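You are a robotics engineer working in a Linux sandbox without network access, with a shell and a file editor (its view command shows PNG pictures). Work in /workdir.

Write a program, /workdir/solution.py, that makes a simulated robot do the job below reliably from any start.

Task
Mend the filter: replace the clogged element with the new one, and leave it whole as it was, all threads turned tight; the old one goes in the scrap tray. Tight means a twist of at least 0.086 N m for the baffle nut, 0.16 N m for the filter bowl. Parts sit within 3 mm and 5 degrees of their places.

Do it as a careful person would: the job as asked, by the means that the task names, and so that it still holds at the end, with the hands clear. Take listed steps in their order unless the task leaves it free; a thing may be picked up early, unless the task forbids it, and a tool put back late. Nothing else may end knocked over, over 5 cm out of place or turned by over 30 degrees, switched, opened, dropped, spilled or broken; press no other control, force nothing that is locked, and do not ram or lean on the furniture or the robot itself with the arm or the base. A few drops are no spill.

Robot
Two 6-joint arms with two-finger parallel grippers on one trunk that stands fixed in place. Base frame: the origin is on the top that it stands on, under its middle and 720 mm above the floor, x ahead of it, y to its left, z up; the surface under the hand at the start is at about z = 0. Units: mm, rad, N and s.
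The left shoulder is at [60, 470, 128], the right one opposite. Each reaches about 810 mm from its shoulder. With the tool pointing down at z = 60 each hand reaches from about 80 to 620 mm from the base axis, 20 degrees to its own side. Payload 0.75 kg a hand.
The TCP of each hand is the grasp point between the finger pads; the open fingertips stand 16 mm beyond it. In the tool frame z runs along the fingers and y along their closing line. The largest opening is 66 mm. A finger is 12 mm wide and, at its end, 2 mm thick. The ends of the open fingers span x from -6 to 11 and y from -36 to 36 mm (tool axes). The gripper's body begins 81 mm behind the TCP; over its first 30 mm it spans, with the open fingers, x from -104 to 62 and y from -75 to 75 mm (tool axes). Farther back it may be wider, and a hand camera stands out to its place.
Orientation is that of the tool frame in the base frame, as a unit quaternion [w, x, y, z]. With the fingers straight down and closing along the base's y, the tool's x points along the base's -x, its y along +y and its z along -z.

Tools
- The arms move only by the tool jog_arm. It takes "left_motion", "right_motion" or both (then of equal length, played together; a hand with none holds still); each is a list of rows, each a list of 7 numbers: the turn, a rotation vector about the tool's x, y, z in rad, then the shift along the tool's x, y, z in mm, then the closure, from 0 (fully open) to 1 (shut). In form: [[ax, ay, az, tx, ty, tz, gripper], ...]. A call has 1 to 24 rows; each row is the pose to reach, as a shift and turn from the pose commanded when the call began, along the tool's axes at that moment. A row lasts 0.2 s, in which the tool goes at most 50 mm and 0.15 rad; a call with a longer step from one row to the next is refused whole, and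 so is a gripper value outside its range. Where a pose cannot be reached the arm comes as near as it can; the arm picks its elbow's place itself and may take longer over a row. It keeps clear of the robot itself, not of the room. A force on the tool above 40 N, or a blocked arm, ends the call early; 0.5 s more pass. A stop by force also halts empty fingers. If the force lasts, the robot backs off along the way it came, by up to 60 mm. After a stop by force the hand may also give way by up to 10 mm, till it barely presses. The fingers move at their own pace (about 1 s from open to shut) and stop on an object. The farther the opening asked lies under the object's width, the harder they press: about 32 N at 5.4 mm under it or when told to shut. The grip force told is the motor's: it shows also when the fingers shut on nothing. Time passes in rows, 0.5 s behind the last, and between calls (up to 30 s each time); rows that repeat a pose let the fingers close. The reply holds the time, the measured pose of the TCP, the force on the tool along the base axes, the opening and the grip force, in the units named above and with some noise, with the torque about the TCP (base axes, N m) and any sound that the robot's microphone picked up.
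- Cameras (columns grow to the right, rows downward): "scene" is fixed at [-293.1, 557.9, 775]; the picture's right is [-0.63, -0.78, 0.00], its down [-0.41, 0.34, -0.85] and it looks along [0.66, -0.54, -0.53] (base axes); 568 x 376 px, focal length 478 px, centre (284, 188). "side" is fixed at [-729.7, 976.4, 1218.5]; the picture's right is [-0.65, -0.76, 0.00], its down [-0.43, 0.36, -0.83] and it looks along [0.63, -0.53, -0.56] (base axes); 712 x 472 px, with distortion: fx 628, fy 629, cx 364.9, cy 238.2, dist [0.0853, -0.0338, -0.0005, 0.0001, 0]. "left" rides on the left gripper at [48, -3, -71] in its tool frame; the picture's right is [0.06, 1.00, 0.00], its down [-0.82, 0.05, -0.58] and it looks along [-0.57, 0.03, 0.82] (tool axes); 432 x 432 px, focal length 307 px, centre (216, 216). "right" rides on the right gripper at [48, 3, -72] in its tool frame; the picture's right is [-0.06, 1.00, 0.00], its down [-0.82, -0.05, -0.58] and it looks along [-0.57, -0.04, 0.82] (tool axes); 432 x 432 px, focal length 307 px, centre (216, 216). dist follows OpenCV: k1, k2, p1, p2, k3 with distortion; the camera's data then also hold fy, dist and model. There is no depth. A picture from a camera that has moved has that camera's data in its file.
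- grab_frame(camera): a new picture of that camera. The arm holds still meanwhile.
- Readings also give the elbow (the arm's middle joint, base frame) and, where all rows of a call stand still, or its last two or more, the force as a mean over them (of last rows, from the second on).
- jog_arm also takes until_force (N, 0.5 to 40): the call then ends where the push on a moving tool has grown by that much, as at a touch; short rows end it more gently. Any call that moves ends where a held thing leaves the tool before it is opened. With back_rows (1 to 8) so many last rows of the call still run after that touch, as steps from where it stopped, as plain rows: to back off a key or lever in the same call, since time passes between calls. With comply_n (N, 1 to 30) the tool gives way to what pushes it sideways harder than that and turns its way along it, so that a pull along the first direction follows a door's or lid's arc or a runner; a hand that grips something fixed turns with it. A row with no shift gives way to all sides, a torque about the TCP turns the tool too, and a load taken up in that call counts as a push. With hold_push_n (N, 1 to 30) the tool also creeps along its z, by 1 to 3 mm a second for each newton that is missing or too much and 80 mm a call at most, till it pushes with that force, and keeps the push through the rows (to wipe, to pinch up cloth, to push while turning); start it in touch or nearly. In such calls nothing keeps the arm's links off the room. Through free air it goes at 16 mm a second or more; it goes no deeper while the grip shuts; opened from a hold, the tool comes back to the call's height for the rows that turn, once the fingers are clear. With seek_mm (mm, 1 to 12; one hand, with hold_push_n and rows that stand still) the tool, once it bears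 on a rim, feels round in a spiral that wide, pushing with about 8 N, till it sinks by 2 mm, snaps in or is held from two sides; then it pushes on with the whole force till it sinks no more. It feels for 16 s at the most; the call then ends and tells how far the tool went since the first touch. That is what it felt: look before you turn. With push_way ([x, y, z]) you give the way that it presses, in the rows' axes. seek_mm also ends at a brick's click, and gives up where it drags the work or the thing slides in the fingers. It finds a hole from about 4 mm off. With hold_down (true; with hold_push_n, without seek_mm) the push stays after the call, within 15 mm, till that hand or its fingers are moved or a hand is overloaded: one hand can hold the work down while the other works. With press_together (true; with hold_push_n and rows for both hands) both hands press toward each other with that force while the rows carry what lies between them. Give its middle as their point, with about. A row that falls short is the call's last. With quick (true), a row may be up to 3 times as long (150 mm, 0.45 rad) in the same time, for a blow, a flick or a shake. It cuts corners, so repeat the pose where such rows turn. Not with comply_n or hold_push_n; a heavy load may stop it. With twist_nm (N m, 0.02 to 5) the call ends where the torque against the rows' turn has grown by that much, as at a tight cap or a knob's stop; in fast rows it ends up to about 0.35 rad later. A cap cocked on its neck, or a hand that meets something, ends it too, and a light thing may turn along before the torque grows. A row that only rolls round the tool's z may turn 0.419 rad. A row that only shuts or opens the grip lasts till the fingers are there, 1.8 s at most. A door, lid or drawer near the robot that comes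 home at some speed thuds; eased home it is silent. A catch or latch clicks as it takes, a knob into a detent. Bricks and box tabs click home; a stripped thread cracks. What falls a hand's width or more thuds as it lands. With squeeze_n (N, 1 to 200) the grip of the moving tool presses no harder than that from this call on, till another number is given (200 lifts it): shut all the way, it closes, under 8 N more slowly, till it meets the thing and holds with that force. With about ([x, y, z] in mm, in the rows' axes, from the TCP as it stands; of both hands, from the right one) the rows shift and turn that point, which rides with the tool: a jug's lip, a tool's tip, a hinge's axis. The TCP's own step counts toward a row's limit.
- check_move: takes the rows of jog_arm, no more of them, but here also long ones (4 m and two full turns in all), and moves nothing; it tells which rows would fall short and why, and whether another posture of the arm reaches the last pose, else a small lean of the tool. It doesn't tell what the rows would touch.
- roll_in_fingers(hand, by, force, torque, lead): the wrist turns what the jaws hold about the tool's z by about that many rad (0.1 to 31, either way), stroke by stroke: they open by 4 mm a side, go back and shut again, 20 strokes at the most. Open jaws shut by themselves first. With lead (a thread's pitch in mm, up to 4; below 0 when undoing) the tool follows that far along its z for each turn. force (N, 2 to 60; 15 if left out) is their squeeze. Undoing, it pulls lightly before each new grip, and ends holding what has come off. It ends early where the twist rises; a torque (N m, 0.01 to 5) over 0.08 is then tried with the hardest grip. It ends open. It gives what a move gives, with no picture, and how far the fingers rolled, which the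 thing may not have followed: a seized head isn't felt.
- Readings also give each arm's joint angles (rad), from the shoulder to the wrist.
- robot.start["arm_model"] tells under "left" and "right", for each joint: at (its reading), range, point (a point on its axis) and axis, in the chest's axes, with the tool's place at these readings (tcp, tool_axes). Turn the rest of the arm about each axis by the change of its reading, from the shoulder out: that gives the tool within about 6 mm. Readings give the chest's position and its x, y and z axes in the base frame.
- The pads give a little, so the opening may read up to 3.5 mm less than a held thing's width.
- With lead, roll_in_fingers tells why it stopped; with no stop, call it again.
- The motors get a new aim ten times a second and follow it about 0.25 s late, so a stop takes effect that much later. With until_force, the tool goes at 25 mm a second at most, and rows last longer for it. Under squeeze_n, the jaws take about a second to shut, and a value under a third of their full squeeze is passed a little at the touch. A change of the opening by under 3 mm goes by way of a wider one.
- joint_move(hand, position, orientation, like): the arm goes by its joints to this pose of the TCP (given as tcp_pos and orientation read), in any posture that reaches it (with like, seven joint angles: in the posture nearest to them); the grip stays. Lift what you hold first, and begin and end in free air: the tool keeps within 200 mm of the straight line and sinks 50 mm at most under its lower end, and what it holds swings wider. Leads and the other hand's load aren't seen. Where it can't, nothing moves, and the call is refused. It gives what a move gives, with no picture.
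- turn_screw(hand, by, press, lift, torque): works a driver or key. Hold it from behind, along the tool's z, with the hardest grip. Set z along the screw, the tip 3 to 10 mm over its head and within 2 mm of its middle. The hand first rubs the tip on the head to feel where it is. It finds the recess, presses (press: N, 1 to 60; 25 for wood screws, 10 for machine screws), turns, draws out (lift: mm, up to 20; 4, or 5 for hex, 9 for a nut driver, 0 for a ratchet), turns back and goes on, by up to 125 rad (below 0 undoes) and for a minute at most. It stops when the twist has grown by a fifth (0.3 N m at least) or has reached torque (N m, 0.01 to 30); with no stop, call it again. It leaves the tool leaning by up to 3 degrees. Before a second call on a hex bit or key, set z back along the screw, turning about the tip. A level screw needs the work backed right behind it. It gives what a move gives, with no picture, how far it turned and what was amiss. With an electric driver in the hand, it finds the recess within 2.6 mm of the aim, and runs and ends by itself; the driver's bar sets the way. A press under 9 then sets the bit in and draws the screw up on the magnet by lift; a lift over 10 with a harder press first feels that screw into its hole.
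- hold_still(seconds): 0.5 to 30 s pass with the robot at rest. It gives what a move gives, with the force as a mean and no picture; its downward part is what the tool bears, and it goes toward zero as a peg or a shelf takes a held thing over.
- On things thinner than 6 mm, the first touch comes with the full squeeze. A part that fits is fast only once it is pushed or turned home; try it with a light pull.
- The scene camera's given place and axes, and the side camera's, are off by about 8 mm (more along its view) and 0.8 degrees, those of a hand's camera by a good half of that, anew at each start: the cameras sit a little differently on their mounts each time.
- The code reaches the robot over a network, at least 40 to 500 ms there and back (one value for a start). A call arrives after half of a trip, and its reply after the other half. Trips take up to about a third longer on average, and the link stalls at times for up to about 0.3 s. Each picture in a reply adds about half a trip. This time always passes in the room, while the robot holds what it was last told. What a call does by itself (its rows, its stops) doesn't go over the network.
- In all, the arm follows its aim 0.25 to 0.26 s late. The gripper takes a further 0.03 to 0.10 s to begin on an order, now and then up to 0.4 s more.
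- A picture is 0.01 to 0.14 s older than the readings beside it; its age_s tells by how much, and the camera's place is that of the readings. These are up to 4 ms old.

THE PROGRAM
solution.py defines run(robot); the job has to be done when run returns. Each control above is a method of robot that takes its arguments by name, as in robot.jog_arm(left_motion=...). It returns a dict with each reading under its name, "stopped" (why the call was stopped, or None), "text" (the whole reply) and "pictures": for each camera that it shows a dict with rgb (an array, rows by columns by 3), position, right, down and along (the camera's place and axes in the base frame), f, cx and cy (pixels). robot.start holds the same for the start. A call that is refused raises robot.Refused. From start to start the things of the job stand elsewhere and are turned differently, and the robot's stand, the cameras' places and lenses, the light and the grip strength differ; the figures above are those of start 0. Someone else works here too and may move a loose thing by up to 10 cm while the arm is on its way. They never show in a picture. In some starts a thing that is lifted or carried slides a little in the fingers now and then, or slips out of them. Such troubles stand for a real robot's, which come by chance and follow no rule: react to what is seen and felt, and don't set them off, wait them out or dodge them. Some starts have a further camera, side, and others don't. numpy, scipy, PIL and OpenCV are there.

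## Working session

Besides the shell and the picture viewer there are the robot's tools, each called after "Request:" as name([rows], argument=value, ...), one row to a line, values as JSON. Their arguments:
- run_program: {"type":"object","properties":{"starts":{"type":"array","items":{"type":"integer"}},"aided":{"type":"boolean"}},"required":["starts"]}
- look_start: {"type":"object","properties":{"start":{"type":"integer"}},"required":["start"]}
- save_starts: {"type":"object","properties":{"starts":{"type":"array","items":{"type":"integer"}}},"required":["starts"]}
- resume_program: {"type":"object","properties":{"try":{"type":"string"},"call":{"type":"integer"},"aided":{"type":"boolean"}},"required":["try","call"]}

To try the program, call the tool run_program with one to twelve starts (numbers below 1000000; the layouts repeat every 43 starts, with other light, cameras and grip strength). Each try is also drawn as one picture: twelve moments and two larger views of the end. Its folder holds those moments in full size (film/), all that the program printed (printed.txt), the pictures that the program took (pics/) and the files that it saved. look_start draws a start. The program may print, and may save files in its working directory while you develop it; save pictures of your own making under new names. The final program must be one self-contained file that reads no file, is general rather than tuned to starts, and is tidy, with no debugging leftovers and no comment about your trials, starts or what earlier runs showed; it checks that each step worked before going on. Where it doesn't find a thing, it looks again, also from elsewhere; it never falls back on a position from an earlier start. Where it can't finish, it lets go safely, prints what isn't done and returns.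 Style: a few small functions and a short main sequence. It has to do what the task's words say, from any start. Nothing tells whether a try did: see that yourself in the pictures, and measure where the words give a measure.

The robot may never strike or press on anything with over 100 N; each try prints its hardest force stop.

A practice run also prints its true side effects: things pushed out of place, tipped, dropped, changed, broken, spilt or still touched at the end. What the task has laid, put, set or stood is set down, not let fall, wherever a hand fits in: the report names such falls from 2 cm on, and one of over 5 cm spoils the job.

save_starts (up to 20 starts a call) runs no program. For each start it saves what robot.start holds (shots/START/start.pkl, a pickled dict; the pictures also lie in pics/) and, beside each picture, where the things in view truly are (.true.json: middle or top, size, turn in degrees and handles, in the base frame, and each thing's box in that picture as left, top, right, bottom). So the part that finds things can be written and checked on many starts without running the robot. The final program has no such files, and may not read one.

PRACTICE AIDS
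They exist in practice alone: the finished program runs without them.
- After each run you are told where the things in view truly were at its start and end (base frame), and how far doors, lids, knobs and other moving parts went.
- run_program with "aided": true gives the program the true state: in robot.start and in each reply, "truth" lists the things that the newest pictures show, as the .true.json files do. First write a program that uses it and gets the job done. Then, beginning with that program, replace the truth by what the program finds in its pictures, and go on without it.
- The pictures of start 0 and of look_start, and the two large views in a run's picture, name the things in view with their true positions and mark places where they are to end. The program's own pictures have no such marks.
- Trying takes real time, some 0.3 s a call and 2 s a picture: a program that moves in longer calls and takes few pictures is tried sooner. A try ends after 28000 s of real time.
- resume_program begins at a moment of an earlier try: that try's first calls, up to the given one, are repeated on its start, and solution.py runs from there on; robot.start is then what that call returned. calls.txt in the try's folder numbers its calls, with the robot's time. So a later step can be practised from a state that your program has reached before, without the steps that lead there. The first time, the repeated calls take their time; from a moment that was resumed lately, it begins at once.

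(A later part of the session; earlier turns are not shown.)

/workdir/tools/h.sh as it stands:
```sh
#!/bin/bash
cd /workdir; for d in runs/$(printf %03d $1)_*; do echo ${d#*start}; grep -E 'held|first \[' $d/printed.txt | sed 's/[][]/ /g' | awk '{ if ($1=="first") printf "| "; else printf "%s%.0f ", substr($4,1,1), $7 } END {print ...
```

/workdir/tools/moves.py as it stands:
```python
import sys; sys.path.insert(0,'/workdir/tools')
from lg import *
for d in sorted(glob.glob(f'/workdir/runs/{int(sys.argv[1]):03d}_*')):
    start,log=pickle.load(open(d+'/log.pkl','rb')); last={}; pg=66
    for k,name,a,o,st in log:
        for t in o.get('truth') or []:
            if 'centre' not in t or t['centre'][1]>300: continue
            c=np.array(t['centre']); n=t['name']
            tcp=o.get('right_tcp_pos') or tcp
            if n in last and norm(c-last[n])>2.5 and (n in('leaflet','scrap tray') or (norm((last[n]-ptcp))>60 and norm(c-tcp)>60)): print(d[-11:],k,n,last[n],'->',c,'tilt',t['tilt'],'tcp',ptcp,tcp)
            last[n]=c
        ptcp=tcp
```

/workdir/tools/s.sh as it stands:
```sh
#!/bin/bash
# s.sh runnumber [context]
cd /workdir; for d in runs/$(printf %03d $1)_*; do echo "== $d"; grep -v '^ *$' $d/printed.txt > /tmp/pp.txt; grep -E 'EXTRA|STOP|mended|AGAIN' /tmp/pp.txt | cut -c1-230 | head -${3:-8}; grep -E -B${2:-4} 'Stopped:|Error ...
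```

Request:
run_program(starts=[28,29,30,31,32,33,34,35,36,37,38,39], aided=true)

```text
start 28: the program ran to its end; ended at 849 s after 439 calls; force stops 0; side effects: none; picture: runs/024_start28/film.png
truly, at the start (base frame, mm): element middle [284.0, 42.0, 20.0], turned 76.0 degrees; baffle nut middle [283.0, -70.0, 102.0], turned -90.0 degrees; filter bowl middle [283.0, -70.0, 89.0], turned -90.0 degrees; clogged element middle [283.0, -70.0, 74.0], turned -90.0 degrees; scrap tray top [328.0, -340.0, 4.0], turned -90.0 degrees; finished rotor middle [318.0, 490.0, 95.0], turned -90.0 degrees; scrap tray middle [328.0, -340.0, 10.0], turned -90.0 degrees; aluminium sleeve middle [283.0, 320.0, 21.0], turned -90.0 degrees; steel hub middle [458.0, 571.0, 28.0], turned -90.0 degrees; moulded carrier middle [428.0, 320.0, 24.0], turned -90.0 degrees; yellow tray middle [308.0, 680.0, 10.0], turned -90.0 degrees; leaflet middle [632.0, 530.0, 133.0], turned -90.0 degrees
truly, at the end (base frame, mm): element middle [284.0, -70.0, 74.0], turned 78.0 degrees; baffle nut middle [283.0, -70.0, 102.0], turned 23.0 degrees; filter bowl middle [283.0, -70.0, 89.0], turned 167.0 degrees; clogged element middle [329.0, -342.0, 24.0], turned -126.0 degrees; scrap tray top [328.0, -340.0, 4.0], turned -90.0 degrees; finished rotor middle [318.0, 490.0, 95.0], turned -90.0 degrees; aluminium sleeve middle [283.0, 320.0, 21.0], turned -90.0 degrees; scrap tray middle [328.0, -340.0, 10.0], turned -90.0 degrees; steel hub middle [458.0, 571.0, 28.0], turned -90.0 degrees; moulded carrier middle [428.0, 320.0, 24.0], turned -90.0 degrees; leaflet middle [640.0, 21.0, 133.0], turned -89.0 degrees; yellow tray middle [308.0, 680.0, 10.0], turned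 -90.0 degrees; leaflet middle [632.0, 530.0, 133.0], turned -90.0 degrees

start 29: the program ran to its end; ended at 1047 s after 504 calls; force stops 0; side effects: none; picture: runs/024_start29/film.png
truly, at the start (base frame, mm): element middle [388.0, -59.0, 20.0], turned -177.0 degrees; baffle nut middle [283.0, -70.0, 102.0], turned -90.0 degrees; filter bowl middle [283.0, -70.0, 89.0], turned -90.0 degrees; clogged element middle [283.0, -70.0, 74.0], turned -90.0 degrees; scrap tray top [222.0, -224.0, 4.0], turned -114.0 degrees; finished rotor middle [318.0, 490.0, 95.0], turned -90.0 degrees; aluminium sleeve middle [283.0, 320.0, 21.0], turned -90.0 degrees; steel hub middle [458.0, 571.0, 28.0], turned -90.0 degrees; scrap tray middle [222.0, -224.0, 10.0], turned -114.0 degrees; moulded carrier middle [428.0, 320.0, 24.0], turned -90.0 degrees; yellow tray middle [308.0, 680.0, 10.0], turned -90.0 degrees; leaflet middle [631.0, 530.0, 133.0], turned -90.0 degrees
truly, at the end (base frame, mm): element middle [283.0, -70.0, 74.0], turned -166.0 degrees; baffle nut middle [283.0, -70.0, 102.0], turned 20.0 degrees; filter bowl middle [283.0, -70.0, 89.0], turned 169.0 degrees; clogged element middle [225.0, -224.0, 24.0], turned -95.0 degrees; scrap tray top [222.0, -224.0, 4.0], turned -114.0 degrees; finished rotor middle [318.0, 490.0, 95.0], turned -90.0 degrees; scrap tray middle [222.0, -224.0, 10.0], turned -114.0 degrees; leaflet middle [567.0, -51.0, 133.0], turned -103.0 degrees; aluminium sleeve middle [283.0, 320.0, 21.0], turned -90.0 degrees; steel hub middle [458.0, 571.0, 28.0], turned -90.0 degrees; moulded carrier middle [428.0, 320.0, 24.0], turned -90.0 degrees; yellow tray middle [308.0, 680.0, 10.0], turned -90.0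 degrees; leaflet middle [631.0, 530.0, 133.0], turned -90.0 degrees

start 30: the program ran to its end; ended at 686 s after 399 calls; force stops 0; side effects: none; picture: runs/024_start30/film.png
truly, at the start (base frame, mm): element middle [216.0, -34.0, 20.0], turned 54.0 degrees; baffle nut middle [283.0, -120.0, 102.0], turned -90.0 degrees; filter bowl middle [283.0, -120.0, 89.0], turned -90.0 degrees; clogged element middle [283.0, -120.0, 74.0], turned -90.0 degrees; scrap tray top [359.0, -293.0, 4.0], turned 12.0 degrees; finished rotor middle [318.0, 440.0, 95.0], turned -90.0 degrees; scrap tray middle [359.0, -293.0, 10.0], turned 12.0 degrees; steel hub middle [458.0, 521.0, 28.0], turned -90.0 degrees; yellow tray middle [308.0, 630.0, 10.0], turned -90.0 degrees; aluminium sleeve middle [283.0, 270.0, 21.0], turned -90.0 degrees; moulded carrier middle [428.0, 270.0, 24.0], turned -90.0 degrees; leaflet middle [632.0, 480.0, 133.0], turned -90.0 degrees; leaflet middle [606.0, -184.0, 133.0], turned -98.0 degrees
truly, at the end (base frame, mm): element middle [284.0, -120.0, 74.0], turned 8.0 degrees; baffle nut middle [283.0, -120.0, 102.0], turned 17.0 degrees; filter bowl middle [153.0, -183.0, 28.0], turned 146.0 degrees; clogged element middle [361.0, -292.0, 24.0], turned -116.0 degrees; scrap tray top [359.0, -293.0, 4.0], turned 12.0 degrees; finished rotor middle [318.0, 440.0, 95.0], turned -90.0 degrees; scrap tray middle [359.0, -293.0, 10.0], turned 12.0 degrees; steel hub middle [458.0, 521.0, 28.0], turned -90.0 degrees; yellow tray middle [308.0, 630.0, 10.0], turned -90.0 degrees; aluminium sleeve middle [283.0, 270.0, 21.0], turned -90.0 degrees; moulded carrier middle [428.0, 270.0, 24.0], turned -90.0 degrees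; leaflet middle [632.0, 480.0, 133.0], turned -90.0 degrees

start 31: the program ran to its end; ended at 771 s after 454 calls; force stops 0; side effects: none; picture: runs/024_start31/film.png
truly, at the start (base frame, mm): element middle [368.0, -126.0, 20.0], turned -24.0 degrees; baffle nut middle [283.0, -70.0, 102.0], turned -90.0 degrees; filter bowl middle [283.0, -70.0, 89.0], turned -90.0 degrees; clogged element middle [283.0, -70.0, 74.0], turned -90.0 degrees; scrap tray top [328.0, -340.0, 4.0], turned -90.0 degrees; finished rotor middle [318.0, 490.0, 95.0], turned -90.0 degrees; steel hub middle [458.0, 571.0, 28.0], turned -90.0 degrees; scrap tray middle [328.0, -340.0, 10.0], turned -90.0 degrees; moulded carrier middle [428.0, 320.0, 24.0], turned -90.0 degrees; leaflet middle [631.0, 530.0, 133.0], turned -90.0 degrees; aluminium sleeve middle [283.0, 320.0, 21.0], turned -90.0 degrees; yellow tray middle [308.0, 680.0, 10.0], turned -90.0 degrees; leaflet middle [580.0, -38.0, 133.0], turned -83.0 degrees
truly, at the end (base frame, mm): element middle [284.0, -70.0, 74.0], turned 75.0 degrees; baffle nut middle [283.0, -70.0, 102.0], turned 19.0 degrees; filter bowl middle [283.0, -70.0, 89.0], turned 168.0 degrees; clogged element middle [330.0, -340.0, 24.0], turned -125.0 degrees; scrap tray top [328.0, -340.0, 4.0], turned -90.0 degrees; finished rotor middle [318.0, 490.0, 95.0], turned -90.0 degrees; steel hub middle [458.0, 571.0, 28.0], turned -90.0 degrees; moulded carrier middle [428.0, 320.0, 24.0], turned -90.0 degrees; leaflet middle [631.0, 530.0, 133.0], turned -90.0 degrees; leaflet middle [580.0, -38.0, 133.0], turned -83.0 degrees; aluminium sleeve middle [283.0, 320.0, 21.0], turned -90.0 degrees; scrap tray middle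 [328.0, -340.0, 10.0], turned -90.0 degrees; yellow tray middle [308.0, 680.0, 10.0], turned -90.0 degrees

start 32: the program ran to its end; ended at 823 s after 490 calls; force stops 0; side effects: none; picture: runs/024_start32/film.png
truly, at the start (base frame, mm): element middle [195.0, -149.0, 20.0], turned -162.0 degrees; baffle nut middle [283.0, -70.0, 102.0], turned -90.0 degrees; filter bowl middle [283.0, -70.0, 89.0], turned -90.0 degrees; clogged element middle [283.0, -70.0, 74.0], turned -90.0 degrees; scrap tray top [328.0, -340.0, 4.0], turned -90.0 degrees; finished rotor middle [318.0, 490.0, 95.0], turned -90.0 degrees; steel hub middle [458.0, 571.0, 28.0], turned -90.0 degrees; moulded carrier middle [428.0, 320.0, 24.0], turned -90.0 degrees; leaflet middle [632.0, 530.0, 133.0], turned -90.0 degrees; scrap tray middle [328.0, -340.0, 10.0], turned -90.0 degrees; aluminium sleeve middle [283.0, 320.0, 21.0], turned -90.0 degrees; yellow tray middle [308.0, 680.0, 10.0], turned -90.0 degrees
truly, at the end (base frame, mm): element middle [284.0, -70.0, 74.0], turned -177.0 degrees; baffle nut middle [283.0, -70.0, 102.0], turned 18.0 degrees; filter bowl middle [283.0, -70.0, 89.0], turned 174.0 degrees; clogged element middle [331.0, -342.0, 24.0], turned -127.0 degrees; scrap tray top [328.0, -340.0, 4.0], turned -90.0 degrees; finished rotor middle [318.0, 490.0, 95.0], turned -90.0 degrees; steel hub middle [458.0, 571.0, 28.0], turned -90.0 degrees; leaflet middle [557.0, 11.0, 133.0], turned -108.0 degrees; moulded carrier middle [428.0, 320.0, 24.0], turned -90.0 degrees; leaflet middle [632.0, 530.0, 133.0], turned -90.0 degrees; aluminium sleeve middle [283.0, 320.0, 21.0], turned -90.0 degrees; scrap tray middle [328.0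, -340.0, 10.0], turned -90.0 degrees; yellow tray middle [308.0, 680.0, 10.0], turned -90.0 degrees

start 33: the program ran to its end; ended at 885 s after 466 calls; force stops 0; side effects: none; picture: runs/024_start33/film.png
truly, at the start (base frame, mm): element middle [139.0, -130.0, 20.0], turned 169.0 degrees; baffle nut middle [233.0, -70.0, 102.0], turned -90.0 degrees; filter bowl middle [233.0, -70.0, 89.0], turned -90.0 degrees; clogged element middle [233.0, -70.0, 74.0], turned -90.0 degrees; scrap tray top [278.0, -340.0, 4.0], turned -90.0 degrees; finished rotor middle [268.0, 490.0, 95.0], turned -90.0 degrees; steel hub middle [408.0, 571.0, 28.0], turned -90.0 degrees; aluminium sleeve middle [233.0, 320.0, 21.0], turned -90.0 degrees; scrap tray middle [278.0, -340.0, 10.0], turned -90.0 degrees; moulded carrier middle [378.0, 320.0, 24.0], turned -90.0 degrees; leaflet middle [582.0, 530.0, 133.0], turned -90.0 degrees; yellow tray middle [258.0, 680.0, 10.0], turned -90.0 degrees; leaflet middle [467.0, -159.0, 133.0], turned -92.0 degrees
truly, at the end (base frame, mm): element middle [234.0, -70.0, 74.0], turned 169.0 degrees; baffle nut middle [233.0, -70.0, 102.0], turned 22.0 degrees; filter bowl middle [233.0, -70.0, 89.0], turned 170.0 degrees; clogged element middle [283.0, -339.0, 24.0], turned -93.0 degrees; scrap tray top [278.0, -340.0, 4.0], turned -90.0 degrees; finished rotor middle [268.0, 490.0, 95.0], turned -90.0 degrees; leaflet middle [467.0, -159.0, 133.0], turned -92.0 degrees; steel hub middle [408.0, 571.0, 28.0], turned -90.0 degrees; scrap tray middle [278.0, -340.0, 10.0], turned -90.0 degrees; aluminium sleeve middle [233.0, 320.0, 21.0], turned -90.0 degrees; moulded carrier middle [378.0, 320.0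, 24.0], turned -90.0 degrees; leaflet middle [582.0, 530.0, 133.0], turned -90.0 degrees; yellow tray middle [258.0, 680.0, 10.0], turned -90.0 degrees

start 34: the program ran to its end; ended at 981 s after 505 calls; force stops 0; side effects: none; picture: runs/024_start34/film.png
truly, at the start (base frame, mm): element middle [219.0, -228.0, 20.0], turned 50.0 degrees; baffle nut middle [283.0, -70.0, 102.0], turned -90.0 degrees; filter bowl middle [283.0, -70.0, 89.0], turned -90.0 degrees; clogged element middle [283.0, -70.0, 74.0], turned -90.0 degrees; scrap tray top [328.0, -340.0, 4.0], turned -90.0 degrees; finished rotor middle [318.0, 490.0, 95.0], turned -90.0 degrees; scrap tray middle [328.0, -340.0, 10.0], turned -90.0 degrees; aluminium sleeve middle [283.0, 320.0, 21.0], turned -90.0 degrees; steel hub middle [458.0, 571.0, 28.0], turned -90.0 degrees; moulded carrier middle [428.0, 320.0, 24.0], turned -90.0 degrees; yellow tray middle [308.0, 680.0, 10.0], turned -90.0 degrees; leaflet middle [572.0, -206.0, 133.0], turned -102.0 degrees; leaflet middle [631.0, 530.0, 133.0], turned -90.0 degrees
truly, at the end (base frame, mm): element middle [284.0, -70.0, 74.0], turned 54.0 degrees; baffle nut middle [283.0, -70.0, 102.0], turned 18.0 degrees; filter bowl middle [283.0, -70.0, 89.0], turned 166.0 degrees; clogged element middle [332.0, -342.0, 24.0], turned -108.0 degrees; scrap tray top [328.0, -340.0, 4.0], turned -90.0 degrees; finished rotor middle [318.0, 490.0, 95.0], turned -90.0 degrees; leaflet middle [572.0, -206.0, 133.0], turned -102.0 degrees; aluminium sleeve middle [283.0, 320.0, 21.0], turned -90.0 degrees; scrap tray middle [328.0, -340.0, 10.0], turned -90.0 degrees; steel hub middle [458.0, 571.0, 28.0], turned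 -90.0 degrees; moulded carrier middle [428.0, 320.0, 24.0], turned -90.0 degrees; yellow tray middle [308.0, 680.0, 10.0], turned -90.0 degrees; leaflet middle [631.0, 530.0, 133.0], turned -90.0 degrees

start 35: the program ran to its end; ended at 892 s after 485 calls; force stops 0; side effects: none; picture: runs/024_start35/film.png
truly, at the start (base frame, mm): element middle [272.0, -177.0, 20.0], turned 168.0 degrees; baffle nut middle [233.0, -70.0, 102.0], turned -90.0 degrees; filter bowl middle [233.0, -70.0, 89.0], turned -90.0 degrees; clogged element middle [233.0, -70.0, 74.0], turned -90.0 degrees; scrap tray top [278.0, -340.0, 4.0], turned -90.0 degrees; finished rotor middle [268.0, 490.0, 95.0], turned -90.0 degrees; steel hub middle [408.0, 571.0, 28.0], turned -90.0 degrees; aluminium sleeve middle [233.0, 320.0, 21.0], turned -90.0 degrees; scrap tray middle [278.0, -340.0, 10.0], turned -90.0 degrees; moulded carrier middle [378.0, 320.0, 24.0], turned -90.0 degrees; leaflet middle [582.0, 530.0, 133.0], turned -90.0 degrees; yellow tray middle [258.0, 680.0, 10.0], turned -90.0 degrees
truly, at the end (base frame, mm): element middle [233.0, -70.0, 74.0], turned 171.0 degrees; baffle nut middle [233.0, -70.0, 102.0], turned 20.0 degrees; filter bowl middle [233.0, -70.0, 89.0], turned 155.0 degrees; clogged element middle [283.0, -341.0, 24.0], turned -127.0 degrees; scrap tray top [278.0, -340.0, 4.0], turned -90.0 degrees; finished rotor middle [268.0, 490.0, 95.0], turned -90.0 degrees; leaflet middle [525.0, -91.0, 133.0], turned -88.0 degrees; steel hub middle [408.0, 571.0, 28.0], turned -90.0 degrees; scrap tray middle [278.0, -340.0, 10.0], turned -90.0 degrees; aluminium sleeve middle [233.0, 320.0, 21.0], turned -90.0 degrees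; moulded carrier middle [378.0, 320.0, 24.0], turned -90.0 degrees; leaflet middle [582.0, 530.0, 133.0], turned -90.0 degrees; yellow tray middle [258.0, 680.0, 10.0], turned -90.0 degrees

start 36: the program ran to its end; ended at 883 s after 545 calls; force stops 0; side effects: none; picture: runs/024_start36/film.png
truly, at the start (base frame, mm): element middle [174.0, -32.0, 20.0], turned -54.0 degrees; baffle nut middle [283.0, -70.0, 102.0], turned -90.0 degrees; filter bowl middle [283.0, -70.0, 89.0], turned -90.0 degrees; clogged element middle [283.0, -70.0, 74.0], turned -90.0 degrees; scrap tray top [328.0, -340.0, 4.0], turned -90.0 degrees; finished rotor middle [318.0, 490.0, 95.0], turned -90.0 degrees; steel hub middle [458.0, 571.0, 28.0], turned -90.0 degrees; scrap tray middle [328.0, -340.0, 10.0], turned -90.0 degrees; moulded carrier middle [428.0, 320.0, 24.0], turned -90.0 degrees; leaflet middle [632.0, 530.0, 133.0], turned -90.0 degrees; aluminium sleeve middle [283.0, 320.0, 21.0], turned -90.0 degrees; yellow tray middle [308.0, 680.0, 10.0], turned -90.0 degrees
truly, at the end (base frame, mm): element middle [283.0, -69.0, 74.0], turned -25.0 degrees; baffle nut middle [283.0, -70.0, 102.0], turned -2.0 degrees; filter bowl middle [118.0, -135.0, 28.0], turned -132.0 degrees; clogged element middle [331.0, -338.0, 24.0], turned -139.0 degrees; scrap tray top [328.0, -340.0, 4.0], turned -90.0 degrees; finished rotor middle [318.0, 490.0, 95.0], turned -90.0 degrees; steel hub middle [458.0, 571.0, 28.0], turned -90.0 degrees; leaflet middle [532.0, 28.0, 133.0], turned -81.0 degrees; moulded carrier middle [428.0, 320.0, 24.0], turned -90.0 degrees; leaflet middle [632.0, 530.0, 133.0], turned -90.0 degrees; aluminium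 sleeve middle [283.0, 320.0, 21.0], turned -90.0 degrees; scrap tray middle [328.0, -340.0, 10.0], turned -90.0 degrees; yellow tray middle [308.0, 680.0, 10.0], turned -90.0 degrees

start 37: the program ran to its end; ended at 844 s after 443 calls; force stops 0; side effects: none; picture: runs/024_start37/film.png
truly, at the start (base frame, mm): element middle [262.0, 32.0, 20.0], turned -79.0 degrees; baffle nut middle [283.0, -70.0, 102.0], turned -90.0 degrees; filter bowl middle [283.0, -70.0, 89.0], turned -90.0 degrees; clogged element middle [283.0, -70.0, 74.0], turned -90.0 degrees; scrap tray top [328.0, -340.0, 4.0], turned -90.0 degrees; finished rotor middle [318.0, 490.0, 95.0], turned -90.0 degrees; steel hub middle [458.0, 571.0, 28.0], turned -90.0 degrees; scrap tray middle [328.0, -340.0, 10.0], turned -90.0 degrees; moulded carrier middle [428.0, 320.0, 24.0], turned -90.0 degrees; leaflet middle [631.0, 530.0, 133.0], turned -90.0 degrees; aluminium sleeve middle [283.0, 320.0, 21.0], turned -90.0 degrees; leaflet middle [533.0, -94.0, 133.0], turned -97.0 degrees; yellow tray middle [308.0, 680.0, 10.0], turned -90.0 degrees
truly, at the end (base frame, mm): element middle [283.0, -69.0, 74.0], turned -86.0 degrees; baffle nut middle [283.0, -70.0, 102.0], turned 22.0 degrees; filter bowl middle [283.0, -70.0, 89.0], turned 170.0 degrees; clogged element middle [332.0, -338.0, 24.0], turned -160.0 degrees; scrap tray top [328.0, -340.0, 4.0], turned -90.0 degrees; finished rotor middle [318.0, 490.0, 95.0], turned -90.0 degrees; leaflet middle [533.0, -94.0, 133.0], turned -97.0 degrees; steel hub middle [458.0, 571.0, 28.0], turned -90.0 degrees; moulded carrier middle [428.0, 320.0, 24.0], turned -90.0 degrees; leaflet middle [631.0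, 530.0, 133.0], turned -90.0 degrees; aluminium sleeve middle [283.0, 320.0, 21.0], turned -90.0 degrees; scrap tray middle [328.0, -340.0, 10.0], turned -90.0 degrees; yellow tray middle [308.0, 680.0, 10.0], turned -90.0 degrees

start 38: the program ran to its end; ended at 947 s after 529 calls; force stops 1, the hardest at 57 N; side effects: none; picture: runs/024_start38/film.png
truly, at the start (base frame, mm): element middle [224.0, -197.0, 20.0], turned 23.0 degrees; baffle nut middle [283.0, -20.0, 102.0], turned -90.0 degrees; filter bowl middle [283.0, -20.0, 89.0], turned -90.0 degrees; clogged element middle [283.0, -20.0, 74.0], turned -90.0 degrees; scrap tray top [328.0, -290.0, 4.0], turned -90.0 degrees; finished rotor middle [318.0, 540.0, 95.0], turned -90.0 degrees; moulded carrier middle [428.0, 370.0, 24.0], turned -90.0 degrees; scrap tray middle [328.0, -290.0, 10.0], turned -90.0 degrees; steel hub middle [458.0, 621.0, 28.0], turned -90.0 degrees; aluminium sleeve middle [283.0, 370.0, 21.0], turned -90.0 degrees; leaflet middle [632.0, 580.0, 133.0], turned -90.0 degrees; yellow tray middle [308.0, 730.0, 10.0], turned -90.0 degrees
truly, at the end (base frame, mm): element middle [283.0, -20.0, 74.0], turned 27.0 degrees; baffle nut middle [283.0, -20.0, 102.0], turned 31.0 degrees; filter bowl middle [283.0, -20.0, 89.0], turned 74.0 degrees; clogged element middle [331.0, -289.0, 24.0], turned -130.0 degrees; scrap tray top [328.0, -290.0, 4.0], turned -90.0 degrees; finished rotor middle [318.0, 540.0, 95.0], turned -90.0 degrees; moulded carrier middle [428.0, 370.0, 24.0], turned -90.0 degrees; steel hub middle [458.0, 621.0, 28.0], turned -90.0 degrees; aluminium sleeve middle [283.0, 370.0, 21.0], turned -90.0 degrees; leaflet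 middle [632.0, 580.0, 133.0], turned -90.0 degrees; scrap tray middle [328.0, -290.0, 10.0], turned -90.0 degrees; leaflet middle [620.0, -6.0, 133.0], turned -96.0 degrees; yellow tray middle [308.0, 730.0, 10.0], turned -90.0 degrees

start 39: the program ran to its end; ended at 74 s after 47 calls; force stops 0; side effects: none; picture: runs/024_start39/film.png
truly, at the start (base frame, mm): element middle [173.0, -175.0, 20.0], turned -173.0 degrees; baffle nut middle [283.0, -70.0, 102.0], turned -90.0 degrees; filter bowl middle [283.0, -70.0, 89.0], turned -90.0 degrees; clogged element middle [283.0, -70.0, 74.0], turned -90.0 degrees; scrap tray top [328.0, -340.0, 4.0], turned -90.0 degrees; finished rotor middle [318.0, 490.0, 95.0], turned -90.0 degrees; aluminium sleeve middle [283.0, 320.0, 21.0], turned -90.0 degrees; steel hub middle [458.0, 571.0, 28.0], turned -90.0 degrees; scrap tray middle [328.0, -340.0, 10.0], turned -90.0 degrees; moulded carrier middle [428.0, 320.0, 24.0], turned -90.0 degrees; yellow tray middle [308.0, 680.0, 10.0], turned -90.0 degrees; leaflet middle [631.0, 530.0, 133.0], turned -90.0 degrees; leaflet middle [571.0, -123.0, 133.0], turned -104.0 degrees
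truly, at the end (base frame, mm): element middle [173.0, -175.0, 20.0], turned -173.0 degrees; baffle nut middle [283.0, -70.0, 102.0], turned -90.0 degrees; filter bowl middle [283.0, -70.0, 89.0], turned -90.0 degrees; clogged element middle [283.0, -70.0, 74.0], turned -90.0 degrees; scrap tray top [328.0, -340.0, 4.0], turned -90.0 degrees; finished rotor middle [318.0, 490.0, 95.0], turned -90.0 degrees; aluminium sleeve middle [283.0, 320.0, 21.0], turned -90.0 degrees; steel hub middle [458.0, 571.0, 28.0], turned -90.0 degrees; moulded carrier middle [428.0, 320.0, 24.0], turned -90.0 degrees; yellow tray middle [308.0, 680.0, 10.0], turned -90.0 degrees; leaflet middle [631.0, 530.0, 133.0], turned -90.0 degrees
```

```bash
cd /workdir && tools/s.sh 24 10; python3 tools/moves.py 24; tools/h.sh 24
```

```text
== runs/024_start28
The filter is mended.
== runs/024_start29
The filter is mended.
== runs/024_start30
AGAIN 393 the filter bowl is not in the hand
[386] picked [ 1.1  0.7 68.4] tilt [ 0.1 -0.2] roll -2.859 gap 52.4 F [-2.9 -9.1 -0.5] T [ 0.2  -0.1   0.03] lead [ 1. 10. -7.  5. -1.  3.]  668.4
      fit 388 filter bowl 0.7 [ 137.03 -194.26    0.93] [0.6  0.64]
first [ 0.18 -0.27 68.45] [0.74 0.43]
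      fit 393 filter bowl 0.18 [ 270.66 -112.14  116.31] [4.4  2.35]
      TRUE filter bowl [270.0, -131.0, 154.0] yaw 160.0 tilt 36 [93.0, 215.0]
AGAIN 393 the filter bowl is not in the hand
spot [ 135. -195.    0.] [ 48. 107. 234.  85. 220. 100.  92.  53.  35.  38. 115. 154.]
wrist -2.85 0 14
      fit 397 filter bowl 0.15 [ 129.55 -197.15   17.52] [4.03 2.25]
      TRUE filter bowl [131.0, -217.0, 54.0] yaw 175.0 tilt 36 [-7.0, 116.0]
Stopped: the filter bowl is not in the hand. Not done: screw the bowl tight.
== runs/024_start31
The filter is mended.
== runs/024_start32
The filter is mended.
== runs/024_start33
The filter is mended.
== runs/024_start34
The filter is mended.
== runs/024_start35
The filter is mended.
== runs/024_start36
[398] STOP [ 188.6 -201.1  194.6] tilt [0.2 0.3] roll -2.847 gap 0.0 F [-0.5  1.7  4.5] T [-0.34  0.06 -0.05] lead [ 0.  0.  0.  0.  0. -4.] stopped in row 10 (right hand): the held thing left the tool; the commanded pose is now t
      EXTRA 678.9 ['stopped in row 10 (right hand): the held thing left the tool; the commanded pose is now the measured one']
AGAIN 398 stopped in row 10 (right hand): the held thing left the tool; the commanded pose is now the measured one
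AGAIN 446 the filter bowl was not found
AGAIN 490 the filter bowl was not found
AGAIN 535 the filter bowl was not found
      fit 453 filter bowl 0.09 [288.68 -68.71  49.26] [ 0.81 -0.61]
      TRUE filter bowl [118.0, -135.0, 28.0] yaw -132.0 tilt 92 [-14.0, 71.0]
      fit 459 filter bowl 0.41 [ 138.37 -147.38    0.67] [ 0.02 -0.04]
AGAIN 490 the filter bowl was not found
      fit 498 filter bowl 0.05 [289.81 -69.42  46.4 ] [-0.19 -0.13]
      TRUE filter bowl [118.0, -135.0, 28.0] yaw -132.0 tilt 92 [-14.0, 71.0]
      fit 504 filter bowl 0.52 [ 139.55 -150.16    5.66] [-0.29  0.2 ]
AGAIN 535 the filter bowl was not found
      fit 543 filter bowl 0.08 [289.25 -69.44  48.9 ] [ 0.34 -0.04]
      TRUE filter bowl [118.0, -135.0, 28.0] yaw -132.0 tilt 92 [-14.0, 71.0]
Stopped: the filter bowl was not found. Not done: screw the bowl tight.
== runs/024_start37
The filter is mended.
== runs/024_start38
[83] STOP [287.  -22.6 192.5] tilt [-0.3 -0.3] roll -2.837 gap 0.0 F [-0.7 -0.1 -0.2] T [0.01 0.04 0.01] lead [0. 0. 0. 0. 0. 1.] stopped in row 10 (right hand): the held thing left the tool; the commanded pose is now the measured
      EXTRA 144.4 ['stopped in row 10 (right hand): the held thing left the tool; the commanded pose is now the measured one']
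AGAIN 83 stopped in row 10 (right hand): the held thing left the tool; the commanded pose is now the measured one
[103] STOP [249.4 -16.1 114.2] tilt [-3.7 -2.2] roll 1.149 gap 0.0 F [-1.3  8.9  3.9] T [-0.36  0.01  0.06] lead [0. 0. 0. 0. 0. 3.] stopped in row 8 (right hand): the force on the tool passed its limit at 57 N (the readings are f
      EXTRA 177.2 ['stops so far: 1, the hardest at 57 N', 'stopped in row 8 (right hand): the force on the tool passed its limit at 57 N (the readings are from after the stop); the commanded pose is now the measured one']
      EXTRA 178.7 ['stops so far: 1, the hardest at 57 N']
      EXTRA 180.3 ['stops so far: 1, the hardest at 57 N']
      EXTRA 183.2 ['stops so far: 1, the hardest at 57 N']
== runs/024_start39
fingers 1.0
calib 6 [-0.04 -1.12  1.52  0.96 -1.91 -3.14] [ 54.3    2.08 -80.42] [289.32 -71.41   0.01] 0.5 [3.01 2.62 1.16 2.68 2.87 0.66] 0.3
Stopped: the arm could not be calibrated on the stand. Not done: take the bowl off, take the baffle nut off, put the clogged element in the scrap tray, fit the new element, screw the baffle nut tight,
024_start36 274 baffle nut [ 495. -358.    8.] -> [ 511. -303.    8.] tilt 0 tcp [496.7, -355.9, 159.1] [497.8, -359.1, 50.9]
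024_start36 275 baffle nut [ 511. -303.    8.] -> [ 512. -300.    8.] tilt 0 tcp [497.8, -359.1, 50.9] [497.7, -359.2, 50.4]
28	b68 b67 b67 n22 n22 n22 e33 e33 e32 | e31 e31 e31 | n22 n22 n23 | b67 b68 b68 
29	b68 b73 b73 n22 n22 n22 e32 e32 e32 | e31 e31 e31 | n23 n24 n24 | b73 b73 b74 
30	b67 b67 b67 n23 n22 n21 e33 e33 e32 | e32 e32 e32 | n22 n24 n24 | 
31	b66 b66 b65 n21 n20 n20 e30 e30 e30 | e33 e33 e33 | n23 n23 n23 | b67 b68 b68 
32	b66 b66 b66 n22 n21 n21 e34 e34 e33 | e33 e33 e33 | n24 n24 n24 | b67 b69 b69 b69 b69 b69 
33	b68 b67 b67 n21 n21 n21 e33 e33 e32 | e32 e31 e31 | n21 n21 n21 | b68 b69 b69 
34	b68 b67 b66 n21 n21 n21 e31 e31 e31 | e33 e33 e33 | n22 n22 n22 | b67 b68 b68 b68 b68 b68 
35	b67 b67 b66 n22 n22 n22 e31 e31 e30 | e30 e30 e30 | n23 n23 n23 | b67 b68 b67 b66 b66 b65 
36	b67 b67 b67 n21 n21 n21 e35 e34 e34 | e32 e32 e32 | n23 n23 n23 | -0 i0 i0 
37	b67 b67 b66 n22 n22 n22 e34 e33 e33 | e31 e31 e31 | n24 n24 n24 | b67 b69 b69 
38	--0 i0 i0 b66 b65 b65 n22 n22 n21 e32 e32 e31 | e32 e32 e32 | n22 n22 n22 | b66 b67 b67 
39	
```

```bash
cd /workdir && ls && wc -l src/* && cat src/a_geom.py src/b_view.py
```

```text
pics
runs
shots
solution.py
src
start0
tools
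v
   88 src/a_geom.py
  215 src/b_view.py
  200 src/c_hand.py
  150 src/d_parts.py
   38 src/dev.py
  426 src/e_skills.py
 1117 total
from contextlib import suppress
from copy import copy
from dataclasses import dataclass, replace
from functools import partial
from itertools import chain, permutations

import cv2
import numpy as np
from scipy import ndimage
from scipy.optimize import least_squares
from scipy.spatial.transform import Rotation

norm = np.linalg.norm
UP = np.array([0.0, 0.0, 1.0])
LEVEL = 1 - UP


class Trouble(Exception):
    """A step could not be done."""


# ---------------------------------------------------------------- geometry

def frame(place=(0, 0, 0), turn=(0, 0, 0)):
    """A 4 x 4 pose from a place and a rotation vector or matrix."""
    pose = np.eye(4)
    pose[:3, :3] = turn if np.ndim(turn) == 2 else cv2.Rodrigues(np.array(turn, float))[0]
    pose[:3, 3] = place
    return pose


def rotvec(pose):
    return Rotation.from_matrix(pose[:3, :3]).as_rotvec()


def carry(pose, points):
    return np.asarray(points, float) @ pose[:3, :3].T + pose[:3, 3]


inverse = np.linalg.inv


def downward(place, yaw):
    """The tool pointing down, its camera looking out along the heading yaw."""
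    return frame(place, (0, 0, yaw)) @ np.diag([-1.0, 1, -1, 1])


def heading(angle):
    return np.stack([np.cos(angle), np.sin(angle), np.zeros_like(angle)], -1)


def yaw_of(tool):
    return np.arctan2(-tool[1, 0], -tool[0, 0])


class Chain:
    """The arm's kinematics, from the model that the robot gives."""
    JOINTS = [0, 1, 3, 4, 5, 6]

    def __init__(self, model, chest):
        self.rest = np.array(model["at"])[self.JOINTS]
        self.points = np.array(model["point"])[self.JOINTS] + chest
        self.axes = np.array(model["axis"])[self.JOINTS]
        self.axes /= norm(self.axes, axis=1, keepdims=True)
        self.tool = frame(np.add(model["tcp"], chest), rotvec(np.transpose(model["tool_axes"])))

    def forward(self, angles):
        """The tool's pose and the Jacobian."""
        moved, axes, points = np.eye(4), [], []
        for axis, point, angle in zip(self.axes, self.points, angles - self.rest):
            axes.append(moved[:3, :3] @ axis)
            points.append(carry(moved, point))
            moved = moved @ frame(point, axis * angle) @ frame(-point)
        tool = moved @ self.tool
        return tool, np.hstack([np.cross(axes, tool[:3, 3] - points), axes]).T

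    def pose(self, angles):
        return self.forward(angles)[0]

    def solve(self, goal, angles):
        for _ in range(40):
            tool, jacobian = self.forward(angles)
            step = np.linalg.solve(jacobian, np.r_[goal[:3, 3] - tool[:3, 3], rotvec(goal @ inverse(tool))])
            if abs(step).max() < 1e-6:
                break
            angles = angles + step * min(1, 0.3 / abs(step).max())
        return angles


# ---------------------------------------------------------------- pictures

class View:
    """A picture and the pose of the camera that took it."""

    def __init__(self, picture):
        axes = np.column_stack([picture["right"], picture["down"], picture["along"]])
        self.pose = frame(picture["position"], rotvec(axes))
        self.focal = np.array([picture["f"], picture.get("fy", picture["f"])])
        self.centre = np.array([picture["cx"], picture["cy"]]) - 0.5
        rgb = np.ascontiguousarray(picture["rgb"])
        if "dist" in picture:
            lens = np.vstack([np.c_[np.diag(self.focal), self.centre], UP])
            rgb = cv2.undistort(rgb, lens, np.array(picture["dist"], float))
        self.rgb = cv2.GaussianBlur(rgb.astype(np.float32), (0, 0), 0.6)
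        self.grey = self.rgb.mean(2)
        self.hidden = np.zeros(self.grey.shape, np.uint8)

    def shows(self, points):
        return sample(self.hidden, self.pixels(points), 1) < 0.5

    def pixels(self, points, camera=None):
        local = carry(inverse(self.pose if camera is None else camera), points)
        return self.centre + self.focal * local[..., :2] / np.maximum(local[..., 2:], 1)

    def point(self, pixels, height):
        """Where the rays through these pixels meet a level plane."""
        flat = (np.asarray(pixels) - self.centre) / self.focal
        rays = np.concatenate([flat, np.ones_like(flat[..., :1])], -1) @ self.pose[:3, :3].T
        return self.pose[:3, 3] + rays * (height - self.pose[2, 3]) / rays[..., 2:]


def sample(image, pixels, outside=np.nan):
    return ndimage.map_coordinates(image, [pixels[..., 1], pixels[..., 0]], float, order=1, cval=outside)


def line(start, end, count, bright):
    """Edge points of a model, as rows of place, tangent and the direction to the brighter side."""
    along = np.subtract(end, start)
    places = start + along * (np.arange(count)[:, None] + 0.5) / count
    return np.hstack([places, np.tile(np.r_[along / norm(along), bright], (count, 1))])


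def arc(centre, radius, count, bright, middle=0.0, span=2 * np.pi):
    """Edge points on a level circle; bright is 1 where it is brighter outside, -1 inside, 0 for either."""
    angles = middle + span * ((np.arange(count) + 0.5) / count - 0.5)
    return np.hstack([centre + radius * heading(angles), heading(angles + np.pi / 2), bright * heading(angles)])


def project(view, edges, camera):
    """The edges' pixels, their normals (to the brighter side) and which of them may be brighter on either side."""
    at = view.pixels(edges[:, :3], camera)
    along, bright = (view.pixels(edges[:, :3] + 0.1 * edges[:, i:i + 3], camera) - at for i in (3, 6))
    normals = along[:, ::-1] * [1, -1] / (norm(along, axis=1, keepdims=True) + 1e-9)
    return at, np.where((normals * bright).sum(1, keepdims=True) < 0, -normals, normals), ~edges[:, 6:].any(1)


def match_edges(view, edges, camera, reach, image):
    """For each model edge, the strongest step in the image within reach pixels: points, pixels, normals."""
    at, normals, either = project(view, edges, camera)
    shifts = np.arange(-reach - 1, reach + 1.01, 0.2)
    profiles = sample(image, at[:, None] + shifts[:, None] * normals[:, None])
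    slopes = np.nan_to_num(5 * ndimage.gaussian_filter1d(profiles, 2.5, order=1, mode="nearest"))
    slopes[either] = abs(slopes[either])
    peaks = (slopes[:, 1:-1] >= slopes[:, 2:]) & (slopes[:, 1:-1] > slopes[:, :-2]) & (slopes[:, 2:] * slopes[:, :-2] > 0)
    strength = slopes[:, 1:-1] * peaks * (abs(shifts[1:-1]) <= reach)
    good = strength.max(1) > 2
    found = at + normals * shifts[1:-1][strength.argmax(1), None]
    return edges[good, :3], found[good], normals[good]


def misfit(view, matches, camera):
    points, found, normals = matches
    return ((view.pixels(points, camera) - found) * normals).sum(1)


def robust(residuals, scale):
    return np.sign(residuals) * np.sqrt(np.log1p((residuals / scale) ** 2))


def rough_change(view, edges, pose, spread, image):
    """The change of pose, in units of spread, that a narrowing random search finds to put the edges on the image's."""
    camera, random = inverse(pose) @ view.pose, np.random.default_rng(0)
    _, normals, either = project(view, edges, camera)
    changes = np.zeros((20, 6))
    for blur, scale in ((4, 1), (3, 0.35), (2, 0.15), (1.5, 0.06)):
        changes = np.repeat(changes, 60, 0) + scale * random.normal(size=(1200, 6))
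        turns = Rotation.from_rotvec(changes[:, 3:] * spread[3:]).as_matrix()
        at = view.pixels(edges[:, :3] @ turns.transpose(0, 2, 1) + (changes * spread)[:, None, :3], camera)
        slopes = np.stack([sample(ndimage.gaussian_filter(image, blur, order), at, 0) for order in ((0, 1), (1, 0))], -1)
        agree = (slopes * normals).sum(2) / (norm(slopes, axis=2) + 1.5 / blur)
        score = (np.where(either, abs(agree), np.maximum(agree, 0)) ** 4).sum(1) - 0.003 * len(edges) * (changes ** 2).sum(1)
        changes = changes[np.argsort(-score)[:20]]
    return changes[0]


def fit_pose(view, model, pose, spread, image, reaches=(5, 3, 2), search=False):
    """Moves a model, by about spread (mm, rad) at most, till its edges lie on the image's.

    Gives the pose, the edges that agree with it and their share of those in view.
    """
    def posed(change):
        return pose @ frame(*(change * spread).reshape(2, 3))

    def camera(change):
        return inverse(posed(change)) @ view.pose

    def shown(change):
        edges = model(camera(change)[:3, 3])
        return edges[view.shows(carry(posed(change), edges[:, :3]))]

    change = np.zeros(6)
    if search:
        change = rough_change(view, shown(change), pose, spread, image)
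    for reach in reaches:
        edges = shown(change)
        matches = match_edges(view, edges, camera(change), reach, image)
        change = least_squares(lambda x: np.r_[robust(misfit(view, matches, camera(x)), reach / 4), x], change, max_nfev=15).x
    close = abs(misfit(view, matches, camera(change))) < 1.2
    return posed(change), [part[close] for part in matches], close.sum() / max(len(edges), 40)


# ---------------------------------------------------------------- shapes

SCREWS = np.array([(x, y, 8.3) for x in (-41.2, 41.2) for y in (-51.2, 51.2)])


def stand_edges(eye, whole=True):
    """The service stand's plate, screws and label as seen from eye; if whole, with the bowl on the filter."""
    edges = [line((-46.8, -27, 7.2), (-46.8, 27, 7.2), 16, (1, 0, 0)),
             line((-37.4, -27, 7.2), (-37.4, 27, 7.2), 16, (-1, 0, 0))]
    for screw in SCREWS:
        edges += [arc(screw, 4.6, 12, -1), arc(screw, 2.2, 6, 1)]
    for s in (-1, 1):
        z_x, z_y = 7.2 * (s * eye[:2] < (50, 60))
        edges += [line((50 * s, -55, z_x), (50 * s, 55, z_x), 24, (s, 0, 0)),
                  line((-45, 60 * s, z_y), (45, 60 * s, z_y), 24, (0, s, 0)),
                  line((-46, 30.3 * s, 7.2), (-38, 30.3 * s, 7.2), 4, (0, -s, 0))]
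    if whole:
        facing = np.arctan2(eye[1], eye[0])
        edges += [arc(41.7 * UP, 28.75, 24, 1, facing, 1.6), arc(135 * UP, 3.65, 16, -1, facing + np.pi, 2.4)]
    edges = np.vstack(edges)
    for height in range(10, 124, 3):
        at = edges[:, :3] + (eye - edges[:, :3]) * (height - edges[:, 2:3]) / (eye[2] - edges[:, 2:3])
        in_head = (abs(at[:, :2]) < 33).all(1) | (abs(at[:, :2]) < (12, 42)).all(1)
        hidden = in_head if height < 42 else norm(at[:, :2], axis=1) < 28.5
        edges = edges[~hidden | (edges[:, 2] > height - 3)]
    return edges


def finger_edges(_eye):
    """The outline of the open fingers' ends, in the tool frame."""
    return np.vstack([edge for s in (-1, 1) for edge in (
        line((8, 32.9 * s, 16), (0, 32.9 * s, 16), 10, (0, -s, 0)),
        line((-1.35, 32.9 * s, 14), (-5.08, 32.9 * s, -14), 12, (0, -s, 0)),
        line((9.4, 35.2 * s, 14), (13.3, 42.3 * s, -4), 12, (1, 0, 0)))])


def finger_points(gap, side, length):
    """Points along the corners of a finger, from its tip back, in the tool frame."""
    return np.array([(x, side * (gap / 2 + y), 16 - back) for back in np.linspace(0, length, 8)
                     for x in (-1 - 0.13 * back, 9 + 0.21 * back) for y in (0, 1.5 + 0.4 * back)])


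class HandView(View):
    """A picture from the hand's camera, which knows what the fingers hide."""

    def __init__(self, picture, hand):
        super().__init__(picture)
        self.angles = hand.angles
        self.follow(hand)
        self.call = getattr(hand.robot, 'n', 0) #D
        fingers = np.zeros(self.grey.shape, np.uint8)
        for side in (-1, 1):
            corners = self.pixels(finger_points(hand.gap, side, 61), hand.mount)
            cv2.fillConvexPoly(fingers, cv2.convexHull(corners.round().astype(np.int32)), 1)
        self.hidden = cv2.dilate(fingers, np.ones((9, 9), np.uint8))

    def follow(self, hand):
        """Takes the camera's pose from the hand's present calibration."""
        self.tool = hand.chain.pose(self.angles + hand.offsets)
        self.pose = self.tool @ hand.mount
        return self


def spot_stand(view, near):
    """The stand's rough pose, from its screw heads and its label, or None."""
    steps = np.arange(-160, 160, 0.5)
    plane = np.dstack(np.meshgrid(near[0] + steps, near[1] + steps, [8.0], indexing="ij"))
    plan = sample(view.grey, view.pixels(plane), np.median(view.grey)).astype(np.float32)
    ring = (abs(np.hypot(*np.mgrid[-15:16, -15:16]) - 6.8) < 2.3).astype(np.float32)
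    likeness = np.pad(cv2.matchTemplate(plan, ring, cv2.TM_CCOEFF_NORMED), 15)
    peaks = (likeness == ndimage.maximum_filter(likeness, 21)) & (likeness > 0.5)
    rings = plane[peaks][np.argsort(-likeness[peaks])[:8]] @ [1, 1j, 0]
    screws, row = SCREWS @ [1, 1j, 0], np.linspace(-1, 1, 12)
    light = np.r_[(screws[:, None] + 3.4 * 1j ** np.arange(4)).ravel(), -42 + 28j * row]
    dark = np.r_[30 * row - 53j, 30 * row + 53j, -42 + 38j, -42 - 38j]
    best = (0.45, None)
    for first, second in permutations(rings, 2):
        for one, other in permutations(screws, 2):
            turn = (second - first) / (other - one)
            middle = first - turn * one
            if abs(abs(turn) - 1) > 0.18 or abs(middle - complex(*near[:2])) > 100:
                continue
            spots = middle + turn * np.r_[light, dark]
            spots = np.c_[spots.real, spots.imag, np.full(len(spots), 8)]
            shades = sample(view.grey, view.pixels(spots), np.median(view.grey))
            score = np.corrcoef(shades, np.arange(len(spots)) < len(light))[0, 1]
            if score > best[0]:
                eye = view.pose[:3, 3]
                place = eye + ((middle.real, middle.imag, 8) - eye) / abs(turn) - 8 * UP
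                best = (score, frame(place, np.angle(turn) * UP))
    return best[1]
```

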